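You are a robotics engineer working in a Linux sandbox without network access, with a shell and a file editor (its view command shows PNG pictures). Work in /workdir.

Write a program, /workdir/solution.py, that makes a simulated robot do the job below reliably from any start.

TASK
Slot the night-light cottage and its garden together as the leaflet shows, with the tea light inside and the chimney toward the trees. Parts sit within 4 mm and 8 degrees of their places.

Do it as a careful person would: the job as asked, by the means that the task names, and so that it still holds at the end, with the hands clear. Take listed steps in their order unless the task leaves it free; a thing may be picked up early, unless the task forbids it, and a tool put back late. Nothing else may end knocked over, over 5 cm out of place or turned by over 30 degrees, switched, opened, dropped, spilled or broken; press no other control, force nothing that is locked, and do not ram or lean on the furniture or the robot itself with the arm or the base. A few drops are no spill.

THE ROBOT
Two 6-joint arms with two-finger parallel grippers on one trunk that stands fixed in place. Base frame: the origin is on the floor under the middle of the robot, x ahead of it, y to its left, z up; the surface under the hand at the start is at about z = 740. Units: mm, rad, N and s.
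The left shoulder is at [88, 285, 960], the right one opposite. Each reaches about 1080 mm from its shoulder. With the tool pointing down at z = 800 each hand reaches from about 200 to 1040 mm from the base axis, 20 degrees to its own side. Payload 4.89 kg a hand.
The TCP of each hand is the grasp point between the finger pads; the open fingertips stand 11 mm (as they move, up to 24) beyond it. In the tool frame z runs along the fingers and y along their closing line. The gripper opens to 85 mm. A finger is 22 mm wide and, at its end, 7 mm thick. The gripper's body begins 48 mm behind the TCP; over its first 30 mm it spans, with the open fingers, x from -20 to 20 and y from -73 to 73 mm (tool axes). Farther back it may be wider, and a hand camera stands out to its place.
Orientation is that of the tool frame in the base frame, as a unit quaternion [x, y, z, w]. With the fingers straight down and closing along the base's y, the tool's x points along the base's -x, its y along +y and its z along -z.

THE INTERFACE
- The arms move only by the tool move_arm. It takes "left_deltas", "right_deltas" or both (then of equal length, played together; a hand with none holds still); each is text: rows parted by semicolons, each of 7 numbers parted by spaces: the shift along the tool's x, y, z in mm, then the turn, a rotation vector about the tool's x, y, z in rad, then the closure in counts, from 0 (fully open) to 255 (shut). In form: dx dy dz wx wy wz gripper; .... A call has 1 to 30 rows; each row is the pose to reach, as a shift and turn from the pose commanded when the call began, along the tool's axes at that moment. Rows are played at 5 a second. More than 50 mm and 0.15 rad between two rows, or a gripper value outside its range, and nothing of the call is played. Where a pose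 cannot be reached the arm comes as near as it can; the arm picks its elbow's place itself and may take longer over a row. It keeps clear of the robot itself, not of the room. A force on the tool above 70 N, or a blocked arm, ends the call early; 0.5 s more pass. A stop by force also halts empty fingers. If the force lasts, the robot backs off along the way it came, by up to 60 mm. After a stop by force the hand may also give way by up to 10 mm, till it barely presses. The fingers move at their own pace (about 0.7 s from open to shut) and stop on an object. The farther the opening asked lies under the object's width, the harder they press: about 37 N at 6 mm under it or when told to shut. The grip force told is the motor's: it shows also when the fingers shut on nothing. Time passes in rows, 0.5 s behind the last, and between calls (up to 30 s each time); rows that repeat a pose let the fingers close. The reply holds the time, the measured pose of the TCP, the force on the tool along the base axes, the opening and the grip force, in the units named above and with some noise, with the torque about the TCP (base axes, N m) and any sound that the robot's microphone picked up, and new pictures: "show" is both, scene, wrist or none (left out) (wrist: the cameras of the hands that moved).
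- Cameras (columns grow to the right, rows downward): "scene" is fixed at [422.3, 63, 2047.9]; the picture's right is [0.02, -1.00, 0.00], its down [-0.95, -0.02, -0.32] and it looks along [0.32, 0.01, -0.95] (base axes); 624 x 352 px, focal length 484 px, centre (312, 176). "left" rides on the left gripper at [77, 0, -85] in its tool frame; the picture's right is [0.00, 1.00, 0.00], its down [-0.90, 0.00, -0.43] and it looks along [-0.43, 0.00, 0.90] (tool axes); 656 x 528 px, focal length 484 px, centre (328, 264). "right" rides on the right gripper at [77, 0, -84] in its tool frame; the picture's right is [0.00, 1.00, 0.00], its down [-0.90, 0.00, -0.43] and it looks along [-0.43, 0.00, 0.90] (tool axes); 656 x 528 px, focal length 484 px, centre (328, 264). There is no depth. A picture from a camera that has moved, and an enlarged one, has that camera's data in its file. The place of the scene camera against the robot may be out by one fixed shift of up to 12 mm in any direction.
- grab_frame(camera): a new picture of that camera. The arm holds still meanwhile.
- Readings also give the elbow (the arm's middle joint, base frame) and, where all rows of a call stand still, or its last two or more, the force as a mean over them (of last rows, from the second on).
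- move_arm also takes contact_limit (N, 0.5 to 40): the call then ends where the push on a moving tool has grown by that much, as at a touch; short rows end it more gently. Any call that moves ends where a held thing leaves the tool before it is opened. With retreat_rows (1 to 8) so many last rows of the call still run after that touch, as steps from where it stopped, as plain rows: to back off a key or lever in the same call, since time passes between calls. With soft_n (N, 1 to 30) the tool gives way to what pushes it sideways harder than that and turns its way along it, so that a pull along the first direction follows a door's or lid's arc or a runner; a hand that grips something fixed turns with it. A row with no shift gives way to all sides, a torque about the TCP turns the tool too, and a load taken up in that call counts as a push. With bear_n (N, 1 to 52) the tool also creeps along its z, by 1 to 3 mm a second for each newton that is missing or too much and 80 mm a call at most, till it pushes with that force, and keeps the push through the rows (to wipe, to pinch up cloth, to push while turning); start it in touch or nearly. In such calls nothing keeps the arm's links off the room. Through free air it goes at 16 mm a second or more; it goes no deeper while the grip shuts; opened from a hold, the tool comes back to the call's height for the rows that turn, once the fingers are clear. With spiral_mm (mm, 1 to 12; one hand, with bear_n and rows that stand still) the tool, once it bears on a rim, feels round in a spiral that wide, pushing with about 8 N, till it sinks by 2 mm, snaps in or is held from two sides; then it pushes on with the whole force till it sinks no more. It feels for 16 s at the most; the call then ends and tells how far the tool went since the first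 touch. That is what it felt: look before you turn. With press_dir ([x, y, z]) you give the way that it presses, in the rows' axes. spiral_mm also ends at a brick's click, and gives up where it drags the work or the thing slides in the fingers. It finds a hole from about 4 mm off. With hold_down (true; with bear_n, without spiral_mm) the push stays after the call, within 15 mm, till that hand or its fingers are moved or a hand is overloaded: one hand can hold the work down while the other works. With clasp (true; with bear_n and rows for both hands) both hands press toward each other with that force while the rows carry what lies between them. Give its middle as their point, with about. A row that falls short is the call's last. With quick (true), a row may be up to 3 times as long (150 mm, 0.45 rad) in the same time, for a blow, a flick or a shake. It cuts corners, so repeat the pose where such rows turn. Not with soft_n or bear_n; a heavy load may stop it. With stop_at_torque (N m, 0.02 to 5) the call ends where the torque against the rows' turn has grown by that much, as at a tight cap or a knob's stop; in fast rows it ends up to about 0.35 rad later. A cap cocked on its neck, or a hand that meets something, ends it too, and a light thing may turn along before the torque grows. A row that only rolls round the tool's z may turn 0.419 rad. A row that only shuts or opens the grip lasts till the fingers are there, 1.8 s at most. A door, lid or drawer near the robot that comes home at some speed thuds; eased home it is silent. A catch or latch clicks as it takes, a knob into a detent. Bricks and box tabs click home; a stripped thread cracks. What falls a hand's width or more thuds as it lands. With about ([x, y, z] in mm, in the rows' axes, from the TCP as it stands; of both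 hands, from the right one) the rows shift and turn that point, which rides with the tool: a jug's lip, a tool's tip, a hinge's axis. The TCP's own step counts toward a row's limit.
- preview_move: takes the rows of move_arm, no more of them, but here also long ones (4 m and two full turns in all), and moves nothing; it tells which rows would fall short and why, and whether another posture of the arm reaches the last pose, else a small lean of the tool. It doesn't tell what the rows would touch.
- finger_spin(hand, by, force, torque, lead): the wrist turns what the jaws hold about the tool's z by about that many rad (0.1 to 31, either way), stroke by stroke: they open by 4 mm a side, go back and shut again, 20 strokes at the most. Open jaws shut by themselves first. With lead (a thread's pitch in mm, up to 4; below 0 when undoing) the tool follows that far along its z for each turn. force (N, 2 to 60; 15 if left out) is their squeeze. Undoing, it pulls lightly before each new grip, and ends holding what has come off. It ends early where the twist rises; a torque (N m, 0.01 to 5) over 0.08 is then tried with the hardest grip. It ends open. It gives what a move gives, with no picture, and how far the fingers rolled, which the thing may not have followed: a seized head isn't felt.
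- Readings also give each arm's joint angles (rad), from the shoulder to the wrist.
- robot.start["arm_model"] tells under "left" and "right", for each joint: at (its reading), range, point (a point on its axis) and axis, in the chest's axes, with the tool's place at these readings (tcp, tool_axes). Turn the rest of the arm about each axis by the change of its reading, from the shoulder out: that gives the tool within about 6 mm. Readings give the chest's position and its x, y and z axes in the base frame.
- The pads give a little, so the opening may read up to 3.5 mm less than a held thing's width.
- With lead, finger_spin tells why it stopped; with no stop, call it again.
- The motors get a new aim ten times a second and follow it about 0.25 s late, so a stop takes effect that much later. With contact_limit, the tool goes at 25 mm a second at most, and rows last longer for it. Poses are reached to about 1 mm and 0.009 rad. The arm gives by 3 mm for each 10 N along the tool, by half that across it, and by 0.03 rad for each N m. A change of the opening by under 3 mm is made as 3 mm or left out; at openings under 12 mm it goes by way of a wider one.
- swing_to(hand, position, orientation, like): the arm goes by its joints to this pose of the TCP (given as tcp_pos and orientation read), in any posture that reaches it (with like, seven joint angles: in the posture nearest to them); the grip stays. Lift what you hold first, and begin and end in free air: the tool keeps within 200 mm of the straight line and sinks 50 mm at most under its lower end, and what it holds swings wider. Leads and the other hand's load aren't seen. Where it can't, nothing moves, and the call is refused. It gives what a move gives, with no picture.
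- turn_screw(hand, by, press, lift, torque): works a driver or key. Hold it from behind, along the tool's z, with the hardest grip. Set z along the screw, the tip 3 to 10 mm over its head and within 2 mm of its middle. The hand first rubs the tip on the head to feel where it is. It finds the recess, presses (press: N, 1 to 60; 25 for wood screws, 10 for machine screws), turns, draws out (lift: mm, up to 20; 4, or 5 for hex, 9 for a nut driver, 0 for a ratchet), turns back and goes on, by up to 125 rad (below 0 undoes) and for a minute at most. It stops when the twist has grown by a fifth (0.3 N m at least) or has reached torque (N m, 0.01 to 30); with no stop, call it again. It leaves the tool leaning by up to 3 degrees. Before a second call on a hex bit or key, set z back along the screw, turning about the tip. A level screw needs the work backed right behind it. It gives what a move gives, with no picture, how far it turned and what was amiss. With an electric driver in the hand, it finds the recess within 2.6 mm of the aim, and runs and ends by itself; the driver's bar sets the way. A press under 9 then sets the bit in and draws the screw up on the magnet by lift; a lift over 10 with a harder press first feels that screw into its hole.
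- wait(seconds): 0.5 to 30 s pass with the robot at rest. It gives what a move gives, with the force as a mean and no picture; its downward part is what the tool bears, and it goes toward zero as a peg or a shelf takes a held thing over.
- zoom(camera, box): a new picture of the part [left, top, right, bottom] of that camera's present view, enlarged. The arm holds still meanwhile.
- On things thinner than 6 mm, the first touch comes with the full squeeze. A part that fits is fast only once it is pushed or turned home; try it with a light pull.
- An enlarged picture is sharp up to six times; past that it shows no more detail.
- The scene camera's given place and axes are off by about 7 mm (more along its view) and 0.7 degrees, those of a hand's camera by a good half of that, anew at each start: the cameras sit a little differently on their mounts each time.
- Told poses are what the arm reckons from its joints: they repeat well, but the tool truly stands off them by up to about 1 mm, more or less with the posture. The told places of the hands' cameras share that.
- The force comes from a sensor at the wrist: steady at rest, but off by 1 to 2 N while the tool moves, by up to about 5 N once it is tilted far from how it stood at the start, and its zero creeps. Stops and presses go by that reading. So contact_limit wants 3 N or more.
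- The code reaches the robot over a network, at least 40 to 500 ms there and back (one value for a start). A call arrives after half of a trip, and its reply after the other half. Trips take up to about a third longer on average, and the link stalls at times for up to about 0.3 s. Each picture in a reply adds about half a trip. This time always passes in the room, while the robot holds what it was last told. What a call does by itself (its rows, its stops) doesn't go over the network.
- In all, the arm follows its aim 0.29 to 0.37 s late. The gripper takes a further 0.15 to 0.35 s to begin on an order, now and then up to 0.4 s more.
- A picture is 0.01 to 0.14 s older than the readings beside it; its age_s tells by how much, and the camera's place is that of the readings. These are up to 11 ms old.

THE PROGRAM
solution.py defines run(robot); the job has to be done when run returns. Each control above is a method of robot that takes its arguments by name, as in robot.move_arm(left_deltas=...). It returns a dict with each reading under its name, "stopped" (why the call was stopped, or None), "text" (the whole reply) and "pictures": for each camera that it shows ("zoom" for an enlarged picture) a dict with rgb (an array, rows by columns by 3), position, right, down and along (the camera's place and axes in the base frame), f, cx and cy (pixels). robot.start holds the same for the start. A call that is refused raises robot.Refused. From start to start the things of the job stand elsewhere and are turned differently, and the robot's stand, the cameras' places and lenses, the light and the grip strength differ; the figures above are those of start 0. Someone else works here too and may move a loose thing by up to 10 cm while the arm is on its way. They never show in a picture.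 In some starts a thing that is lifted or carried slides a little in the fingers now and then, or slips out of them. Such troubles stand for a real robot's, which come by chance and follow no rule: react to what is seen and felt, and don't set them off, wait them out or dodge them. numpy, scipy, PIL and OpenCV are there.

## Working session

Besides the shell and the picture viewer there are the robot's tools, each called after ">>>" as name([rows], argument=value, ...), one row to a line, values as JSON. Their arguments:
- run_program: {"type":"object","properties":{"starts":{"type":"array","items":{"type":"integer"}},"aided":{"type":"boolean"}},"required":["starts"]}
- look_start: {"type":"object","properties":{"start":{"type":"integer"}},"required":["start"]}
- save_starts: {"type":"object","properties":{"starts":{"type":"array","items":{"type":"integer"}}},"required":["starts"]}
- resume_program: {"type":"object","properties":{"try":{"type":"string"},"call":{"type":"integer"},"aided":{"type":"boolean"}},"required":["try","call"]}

Start 0 reads:
time_s: 0.0
left_tcp_pos: [679.7, 412.8, 1055.0]
left_orientation: [0.0, 1.0, 0.0, 0.0]
left_wrist_force: [0.0, 0.0, 0.0]
left_ft_torque: [0.0, 0.0, 0.0]
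left_opening: 85.2
left_grip_force: 0.0
left_joint angles: [-0.208, 0.284, 0.0, 1.466, 1.751, 1.571, -0.208]
left_elbow: [179.1, 437.8, 1368.2]
right_tcp_pos: [706.9, -267.6, 1004.5]
right_orientation: [0.0, 1.0, 0.0, 0.0]
right_wrist_force: [0.0, 0.0, 0.0]
right_ft_torque: [0.0, 0.0, 0.0]
right_opening: 85.2
right_grip_force: 0.2
right_joint angles: [0.03, 0.417, 0.0, 1.415, 1.834, 1.571, 0.03]
right_elbow: [232.1, -408.0, 1347.9]
chest position: [0.1, 0.0, 959.8]
chest axes: [[1.0, -0.0002, 0.0], [0.0002, 1.0, 0.0], [0.0, 0.0, 1.0]]
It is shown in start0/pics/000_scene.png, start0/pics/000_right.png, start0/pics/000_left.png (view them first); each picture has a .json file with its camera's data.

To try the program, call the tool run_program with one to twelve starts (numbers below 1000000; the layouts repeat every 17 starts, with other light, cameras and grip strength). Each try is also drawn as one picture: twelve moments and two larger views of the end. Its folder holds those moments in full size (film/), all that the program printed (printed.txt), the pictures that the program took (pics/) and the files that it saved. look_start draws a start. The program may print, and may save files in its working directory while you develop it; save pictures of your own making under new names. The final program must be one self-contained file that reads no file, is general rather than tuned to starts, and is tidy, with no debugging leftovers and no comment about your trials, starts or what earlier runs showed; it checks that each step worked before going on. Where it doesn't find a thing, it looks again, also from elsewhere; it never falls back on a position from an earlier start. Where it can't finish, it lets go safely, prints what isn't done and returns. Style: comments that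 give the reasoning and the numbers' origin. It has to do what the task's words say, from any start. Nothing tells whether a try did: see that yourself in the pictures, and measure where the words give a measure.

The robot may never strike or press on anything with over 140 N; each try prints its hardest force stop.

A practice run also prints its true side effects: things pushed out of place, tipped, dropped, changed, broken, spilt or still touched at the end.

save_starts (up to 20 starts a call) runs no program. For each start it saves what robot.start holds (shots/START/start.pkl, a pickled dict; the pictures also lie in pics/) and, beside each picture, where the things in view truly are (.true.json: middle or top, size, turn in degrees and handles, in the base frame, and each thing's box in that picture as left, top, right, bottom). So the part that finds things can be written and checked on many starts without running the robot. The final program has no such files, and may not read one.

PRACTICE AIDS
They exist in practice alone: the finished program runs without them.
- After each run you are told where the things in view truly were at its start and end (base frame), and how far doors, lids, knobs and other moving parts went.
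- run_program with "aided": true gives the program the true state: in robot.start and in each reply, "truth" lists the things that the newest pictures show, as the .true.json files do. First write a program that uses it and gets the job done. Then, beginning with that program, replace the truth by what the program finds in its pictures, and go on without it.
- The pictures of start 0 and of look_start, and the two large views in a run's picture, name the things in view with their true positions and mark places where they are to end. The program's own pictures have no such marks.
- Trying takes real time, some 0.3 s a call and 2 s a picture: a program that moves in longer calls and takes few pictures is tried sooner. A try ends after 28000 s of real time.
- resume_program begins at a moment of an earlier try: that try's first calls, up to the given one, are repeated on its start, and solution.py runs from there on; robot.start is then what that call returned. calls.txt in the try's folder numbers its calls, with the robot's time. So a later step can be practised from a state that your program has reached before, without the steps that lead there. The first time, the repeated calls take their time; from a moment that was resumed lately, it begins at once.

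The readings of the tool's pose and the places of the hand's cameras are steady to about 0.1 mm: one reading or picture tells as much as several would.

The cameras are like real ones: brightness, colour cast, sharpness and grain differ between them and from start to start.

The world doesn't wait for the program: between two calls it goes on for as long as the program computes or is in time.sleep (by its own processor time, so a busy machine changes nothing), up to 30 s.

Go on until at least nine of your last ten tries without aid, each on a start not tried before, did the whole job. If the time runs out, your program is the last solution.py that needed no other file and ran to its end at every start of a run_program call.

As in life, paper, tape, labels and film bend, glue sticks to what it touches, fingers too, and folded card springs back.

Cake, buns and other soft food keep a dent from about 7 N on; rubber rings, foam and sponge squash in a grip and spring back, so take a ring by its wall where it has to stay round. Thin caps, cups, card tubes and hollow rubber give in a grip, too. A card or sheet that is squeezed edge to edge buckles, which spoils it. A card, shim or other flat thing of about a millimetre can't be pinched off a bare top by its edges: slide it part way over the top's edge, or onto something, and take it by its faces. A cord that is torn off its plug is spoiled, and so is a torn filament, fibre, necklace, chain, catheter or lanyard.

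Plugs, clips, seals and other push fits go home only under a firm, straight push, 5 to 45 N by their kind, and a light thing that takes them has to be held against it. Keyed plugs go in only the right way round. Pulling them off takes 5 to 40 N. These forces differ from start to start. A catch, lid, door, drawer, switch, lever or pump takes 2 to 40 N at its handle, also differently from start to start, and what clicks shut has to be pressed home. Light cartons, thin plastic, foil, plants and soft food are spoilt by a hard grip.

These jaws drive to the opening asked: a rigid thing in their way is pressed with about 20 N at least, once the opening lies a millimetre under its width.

```bash
cd /workdir; ls -laR . | head -50; cat start0/pics/*.json; nproc; python3 -c "import cv2, scipy, numpy; print(cv2.__version__, scipy.__version__, numpy.__version__)"
```

```text
.:
total 16
drwxr-xr-x  4 agent agent 4096 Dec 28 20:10 .
drwxr-xr-x 22 root  root  4096 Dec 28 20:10 ..
drwxr-xr-x  2 agent agent 4096 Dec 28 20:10 pics
drwxr-xr-x  3 agent agent 4096 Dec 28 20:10 start0

./pics:
total 8
drwxr-xr-x 2 agent agent 4096 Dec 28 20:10 .
drwxr-xr-x 4 agent agent 4096 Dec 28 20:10 ..

./start0:
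total 12
drwxr-xr-x 3 agent agent 4096 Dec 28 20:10 .
drwxr-xr-x 4 agent agent 4096 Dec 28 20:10 ..
drwxr-xr-x 2 agent agent 4096 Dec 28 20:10 pics

./start0/pics:
total 1188
drwxr-xr-x 2 agent agent   4096 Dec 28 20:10 .
drwxr-xr-x 3 agent agent   4096 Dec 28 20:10 ..
-rw-r--r-- 1 agent agent    193 Jan  1  1970 000_left.json
-rw-r--r-- 1 agent agent 418743 Jan  1  1970 000_left.png
-rw-r--r-- 1 agent agent    196 Jan  1  1970 000_right.json
-rw-r--r-- 1 agent agent 415036 Jan  1  1970 000_right.png
-rw-r--r-- 1 agent agent    193 Jan  1  1970 000_scene.json
-rw-r--r-- 1 agent agent 352629 Jan  1  1970 000_scene.png
{"position": [602.3, 413.2, 1139.9], "right": [0.0016, 1.0, -0.0013], "down": [0.903, -0.0009, 0.4296], "along": [0.4296, -0.0019, -0.903], "f": 484.1, "cx": 328.0, "cy": 264.0, "age_s": 0.113}{"position": [630.2, -267.8, 1088.3], "right": [0.0009, 1.0, -0.0015], "down": [0.9024, -0.0002, 0.4308], "along": [0.4308, -0.0018, -0.9024], "f": 484.1, "cx": 328.0, "cy": 264.0, "age_s": 0.109}{"position": [422.3, 63.0, 2047.9], "right": [0.019, -0.9998, 0.0], "down": [-0.9469, -0.018, -0.3209], "along": [0.3209, 0.0061, -0.9471], "f": 483.6, "cx": 312.0, "cy": 176.0, "age_s": 0.118}2
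4.12.0 1.16.1 2.3.5
```

View /workdir/start0/pics/000_scene.png

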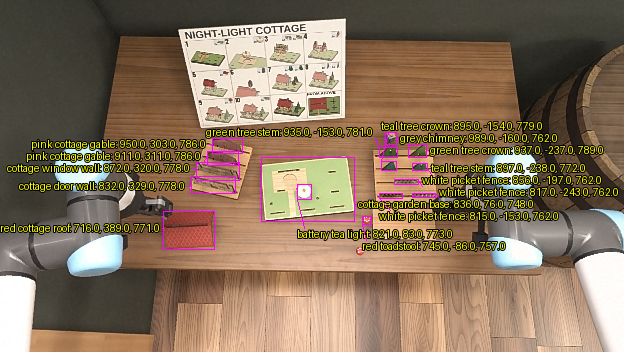

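View /workdir/start0/pics/000_right.png

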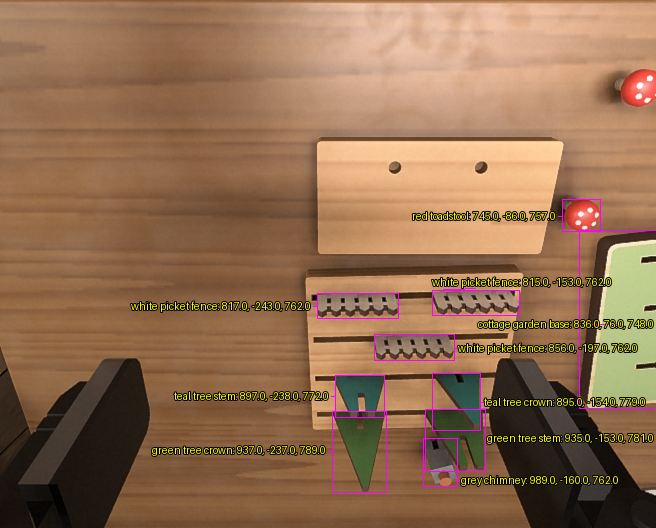

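View /workdir/start0/pics/000_left.png

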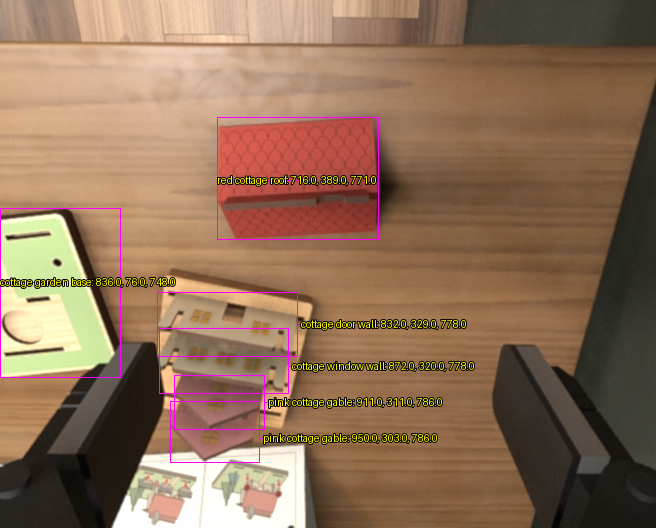

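>>> save_starts(starts=[0,1,2,3,4,5,6,7,8,9,10,11,12,13,14,15,16])

```text
shots/0: start.pkl, pics/000_scene.true.json, pics/000_right.true.json, pics/000_left.true.json
shots/1: start.pkl, pics/000_scene.true.json, pics/000_right.true.json, pics/000_left.true.json
shots/2: start.pkl, pics/000_scene.true.json, pics/000_right.true.json, pics/000_left.true.json
shots/3: start.pkl, pics/000_scene.true.json, pics/000_right.true.json, pics/000_left.true.json
shots/4: start.pkl, pics/000_scene.true.json, pics/000_right.true.json, pics/000_left.true.json
shots/5: start.pkl, pics/000_scene.true.json, pics/000_right.true.json, pics/000_left.true.json
shots/6: start.pkl, pics/000_scene.true.json, pics/000_right.true.json, pics/000_left.true.json
shots/7: start.pkl, pics/000_scene.true.json, pics/000_right.true.json, pics/000_left.true.json
shots/8: start.pkl, pics/000_scene.true.json, pics/000_right.true.json, pics/000_left.true.json
shots/9: start.pkl, pics/000_scene.true.json, pics/000_right.true.json, pics/000_left.true.json
shots/10: start.pkl, pics/000_scene.true.json, pics/000_right.true.json, pics/000_left.true.json
shots/11: start.pkl, pics/000_scene.true.json, pics/000_right.true.json, pics/000_left.true.json
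shots/12: start.pkl, pics/000_scene.true.json, pics/000_right.true.json, pics/000_left.true.json
shots/13: start.pkl, pics/000_scene.true.json, pics/000_right.true.json, pics/000_left.true.json
shots/14: start.pkl, pics/000_scene.true.json, pics/000_right.true.json, pics/000_left.true.json
shots/15: start.pkl, pics/000_scene.true.json, pics/000_right.true.json, pics/000_left.true.json
shots/16: start.pkl, pics/000_scene.true.json, pics/000_right.true.json, pics/000_left.true.json
```

>>> look_start(start=1)

```text
time_s: 0.0
left_tcp_pos: [677.1, 283.2, 1025.4]
left_orientation: [-0.004, 1.0, -0.003, -0.002]
left_wrist_force: [0.0, 0.0, 0.0]
left_ft_torque: [0.0, 0.0, 0.0]
left_opening: 85.2
left_grip_force: 0.0
left_joint angles: [0.002, 0.33, 0.0, 1.484, 1.812, 1.566, 0.01]
left_elbow: [198.0, 413.2, 1362.1]
right_tcp_pos: [612.9, -283.5, 1014.9]
right_orientation: [0.0, 1.0, 0.0, 0.0]
right_wrist_force: [0.0, 0.0, 0.0]
right_ft_torque: [0.0, 0.0, 0.0]
right_opening: 85.2
right_grip_force: 0.2
right_joint angles: [0.005, 0.192, 0.0, 1.691, 1.883, 1.571, 0.005]
right_elbow: [140.9, -413.1, 1376.8]
chest position: [-0.1, 0.1, 959.8]
chest axes: [[1.0, -0.0002, 0.0], [0.0002, 1.0, 0.0], [0.0, 0.0, 1.0]]
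pictures: runs/002_start1/pics/000_scene.png, runs/002_start1/pics/000_right.png, runs/002_start1/pics/000_left.png
```

```bash
cd /workdir; ls -R shots/0 runs; cat shots/0/pics/000_scene.true.json; python3 -c "
import pickle
d=pickle.load(open('shots/0/start.pkl','rb'))
for k,v in d.items():
    if k!='pictures': print(k, v)
print({k:{a:(b.shape if hasattr(b,'shape') and len(b.shape)>1 else b) for a,b in v.items()} for k,v in d['pictures'].items()})
"
```

```text
runs:
002_start1

runs/002_start1:
pics

runs/002_start1/pics:
000_left.json
000_left.png
000_right.json
000_right.png
000_scene.json
000_scene.png

shots/0:
pics
start.pkl

shots/0/pics:
000_left.json
000_left.png
000_left.true.json
000_right.json
000_right.png
000_right.true.json
000_scene.json
000_scene.png
000_scene.true.json
{"time_s": 0.0, "things": [{"name": "cottage garden base", "centre": [836.0, 76.0, 748.0], "size": [244.0, 160.0, 16.0], "yaw": -83.0, "tilt": 0, "foot_top_z": [740.0, 756.0], "box": [261, 157, 354, 221]}, {"name": "battery tea light", "centre": [821.0, 83.0, 773.0], "size": [38.0, 38.0, 34.0], "yaw": 87.0, "tilt": 0, "foot_top_z": [756.0, 790.0], "box": [297, 184, 311, 199]}, {"name": "cottage door wall", "centre": [832.0, 329.0, 778.0], "size": [112.0, 5.0, 66.0], "yaw": -103.0, "tilt": 0, "foot_top_z": [744.0, 811.0], "box": [191, 176, 235, 193]}, {"name": "cottage window wall", "centre": [872.0, 320.0, 778.0], "size": [112.0, 5.0, 66.0], "yaw": -103.0, "tilt": 0, "foot_top_z": [744.0, 811.0], "box": [196, 162, 239, 180]}, {"name": "pink cottage gable", "centre": [911.0, 311.0, 786.0], "size": [80.0, 5.0, 83.0], "yaw": -103.0, "tilt": 0, "foot_top_z": [744.0, 827.0], "box": [207, 151, 238, 165]}, {"name": "pink cottage gable", "centre": [950.0, 303.0, 786.0], "size": [80.0, 5.0, 83.0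], "yaw": -103.0, "tilt": 0, "foot_top_z": [744.0, 827.0], "box": [212, 138, 242, 153]}, {"name": "red cottage roof", "centre": [716.0, 389.0, 771.0], "size": [124.0, 98.0, 61.0], "yaw": 94.0, "tilt": 0, "foot_top_z": [740.0, 801.0], "box": [163, 211, 214, 249]}, {"name": "grey chimney", "centre": [989.0, -160.0, 762.0], "size": [18.0, 20.0, 44.0], "yaw": 20.0, "tilt": 0, "foot_top_z": [740.0, 784.0], "box": [385, 132, 396, 144]}, {"name": "green tree stem", "centre": [935.0, -153.0, 781.0], "size": [50.0, 5.0, 72.0], "yaw": -89.0, "tilt": 0, "foot_top_z": [744.0, 817.0], "box": [379, 147, 397, 157]}, {"name": "green tree crown", "centre": [937.0, -237.0, 789.0], "size": [50.0, 5.0, 90.0], "yaw": -89.0, "tilt": 0, "foot_top_z": [744.0, 834.0], "box": [408, 144, 426, 157]}, {"name": "teal tree stem", "centre": [897.0, -238.0, 772.0], "size": [42.0, 5.0, 54.0], "yaw": -89.0, "tilt": 0, "foot_top_z": [744.0, 799.0], "box": [412, 163, 427, 170]}, {"name": "teal tree crown", "centre": [895.0, -154.0, 779.0], "size": [42.0, 5.0, 70.0], "yaw": -89.0, "tilt": 0, "foot_top_z": [744.0, 814.0], "box": [381, 161, 396, 170]}, {"name": "white picket fence", "centre": [815.0, -153.0, 762.0], "size": [60.0, 5.0, 36.0], "yaw": -89.0, "tilt": 0, "foot_top_z": [744.0, 780.0], "box": [379, 193, 402, 198]}, {"name": "white picket fence", "centre": [817.0, -243.0, 762.0], "size": [60.0, 5.0, 36.0], "yaw": -89.0, "tilt": 0, "foot_top_z": [744.0, 780.0], "box": [412, 193, 435, 197]}, {"name": "white picket fence", "centre": [856.0, -197.0, 762.0], "size": [60.0, 5.0, 36.0], "yaw": -89.0, "tilt": 0, "foot_top_z": [744.0, 780.0], "box": [394, 179, 418, 184]}, {"name": "red toadstool", "centre": [745.0, -86.0, 757.0], "size": [22.0, 22.0, 34.0], "yaw": -124.0, "tilt": 0, "foot_top_z": [740.0, 774.0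], "box": [362, 216, 371, 224]}]}stopped None
text time_s: 0.0
left_tcp_pos: [679.7, 412.8, 1055.0]
left_orientation: [0.0, 1.0, 0.0, 0.0]
left_wrist_force: [0.0, 0.0, 0.0]
left_ft_torque: [0.0, 0.0, 0.0]
left_opening: 85.2
left_grip_force: 0.0
left_joint angles: [-0.208, 0.284, 0.0, 1.466, 1.751, 1.571, -0.208]
left_elbow: [179.1, 437.8, 1368.2]
right_tcp_pos: [706.9, -267.6, 1004.5]
right_orientation: [0.0, 1.0, 0.0, 0.0]
right_wrist_force: [0.0, 0.0, 0.0]
right_ft_torque: [0.0, 0.0, 0.0]
right_opening: 85.2
right_grip_force: 0.2
right_joint angles: [0.03, 0.417, 0.0, 1.415, 1.834, 1.571, 0.03]
right_elbow: [232.1, -408.0, 1347.9]
chest position: [0.1, 0.0, 959.8]
chest axes: [[1.0, -0.0002, 0.0], [0.0002, 1.0, 0.0], [0.0, 0.0, 1.0]]
time_s 0.0
left_tcp_pos [679.7, 412.8, 1055.0]
left_orientation [0.0, 1.0, 0.0, 0.0]
left_wrist_force [0.0, 0.0, 0.0]
left_ft_torque [0.0, 0.0, 0.0]
left_opening 85.2
left_grip_force 0.0
left_joint angles [-0.208, 0.284, 0.0, 1.466, 1.751, 1.571, -0.208]
left_elbow [179.1, 437.8, 1368.2]
right_tcp_pos [706.9, -267.6, 1004.5]
right_orientation [0.0, 1.0, 0.0, 0.0]
right_wrist_force [0.0, 0.0, 0.0]
right_ft_torque [0.0, 0.0, 0.0]
right_opening 85.2
right_grip_force 0.2
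right_joint angles [0.03, 0.417, 0.0, 1.415, 1.834, 1.571, 0.03]
right_elbow [232.1, -408.0, 1347.9]
chest position [0.1, 0.0, 959.8]
chest axes [[1.0, -0.0002, 0.0], [0.0002, 1.0, 0.0], [0.0, 0.0, 1.0]]
arm_model {'left': {'at': [-0.20682, 0.28519, 0.0, 1.46677, 1.75126, 1.57062, -0.20752], 'range': [[-2.96706, 2.96706], [-1.65806, 1.95477], [0.0, 0.0], [0.03491, 2.86234], [-1.15192, 4.76475], [-2.96706, 2.96706], [-3.05433, 3.05433]], 'point': [[60.0, 420.0, 0.0], [88.3, 284.9, 0.0], [88.3, 284.9, 0.0], [178.5, 437.7, 407.8], [555.8, 516.9, 337.2], [581.9, 392.6, 337.2], [679.7, 413.1, 237.1]], 'axis': [[0.0, 0.0, -1.0], [-0.2054, 0.9787, 0.0], [0.0, 0.0, 0.0], [-0.2054, 0.9787, 0.0], [0.2054, -0.9787, 0.0], [0.9787, 0.2054, -0.0008], [0.0007, 0.0004, 1.0]], 'slides': [False, False, False, False, False, False, False], 'tcp': [679.6, 413.0, 95.0], 'tool_axes': [[-1.0, 0.0006, 0.0007], [0.0006, 1.0, -0.0004], [-0.0007, -0.0004, -1.0]]}, 'right': {'at': [0.02897, 0.41801, 0.0, 1.41581, 1.83434, 1.57167, 0.02897], 'range': [[-2.96706, 2.96706], [-1.65806, 1.95477], [0.0, 0.0], [0.03491, 2.86234], [-1.15192, 4.76475], [-2.96706, 2.96706], [-3.05433, 3.05433]], 'point': [[60.0, -420.0, 0.0], [56.0, -282.1, 0.0], [56.0, -282.1, 0.0], [232.2, -408.0, 388.4], [610.6, -397.0, 286.5], [606.9, -270.1, 286.5], [707.0, -267.3, 186.6]], 'axis': [[0.0, 0.0, 1.0], [-0.029, 0.9996, 0.0], [0.0, 0.0, 0.0], [-0.029, 0.9996, 0.0], [0.029, -0.9996, 0.0], [-0.9996, -0.029, -0.0006], [0.0006, -0.0008, -1.0]], 'slides': [False, False, False, False, False, False, False], 'tcp': [707.0, -267.4, 44.5], 'tool_axes': [[-1.0, -0.0001, -0.0006], [-0.0001, 1.0, -0.0008], [0.0006, -0.0008, -1.0]]}}
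{'scene': {'position': array([ 422.3,   63. , 2047.9]), 'right': array([ 0.019 , -0.9998,  0.    ]), 'down': array([-0.9469, -0.018 , -0.3209]), 'along': array([ 0.3209,  0.0061, -0.9471]), 'f': 483.6, 'cx': 312.0, 'cy': 176.0, 'age_s': 0.118, 'rgb': (352, 624, 3)}, 'right': {'position': array([ 630.2, -267.8, 1088.3]), 'right': array([ 9.0e-04,  1.0e+00, -1.5e-03]), 'down': array([ 9.024e-01, -2.000e-04,  4.308e-01]), 'along': array([ 0.4308, -0.0018, -0.9024]), 'f': 484.1, 'cx': 328.0, 'cy': 264.0, 'age_s': 0.109, 'rgb': (528, 656, 3)}, 'left': {'position': array([ 602.3,  413.2, 1139.9]), 'right': array([ 0.0016,  1.    , -0.0013]), 'down': array([ 9.030e-01, -9.000e-04,  4.296e-01]), 'along': array([ 0.4296, -0.0019, -0.903 ]), 'f': 484.1, 'cx': 328.0, 'cy': 264.0, 'age_s': 0.113, 'rgb': (528, 656, 3)}}
```

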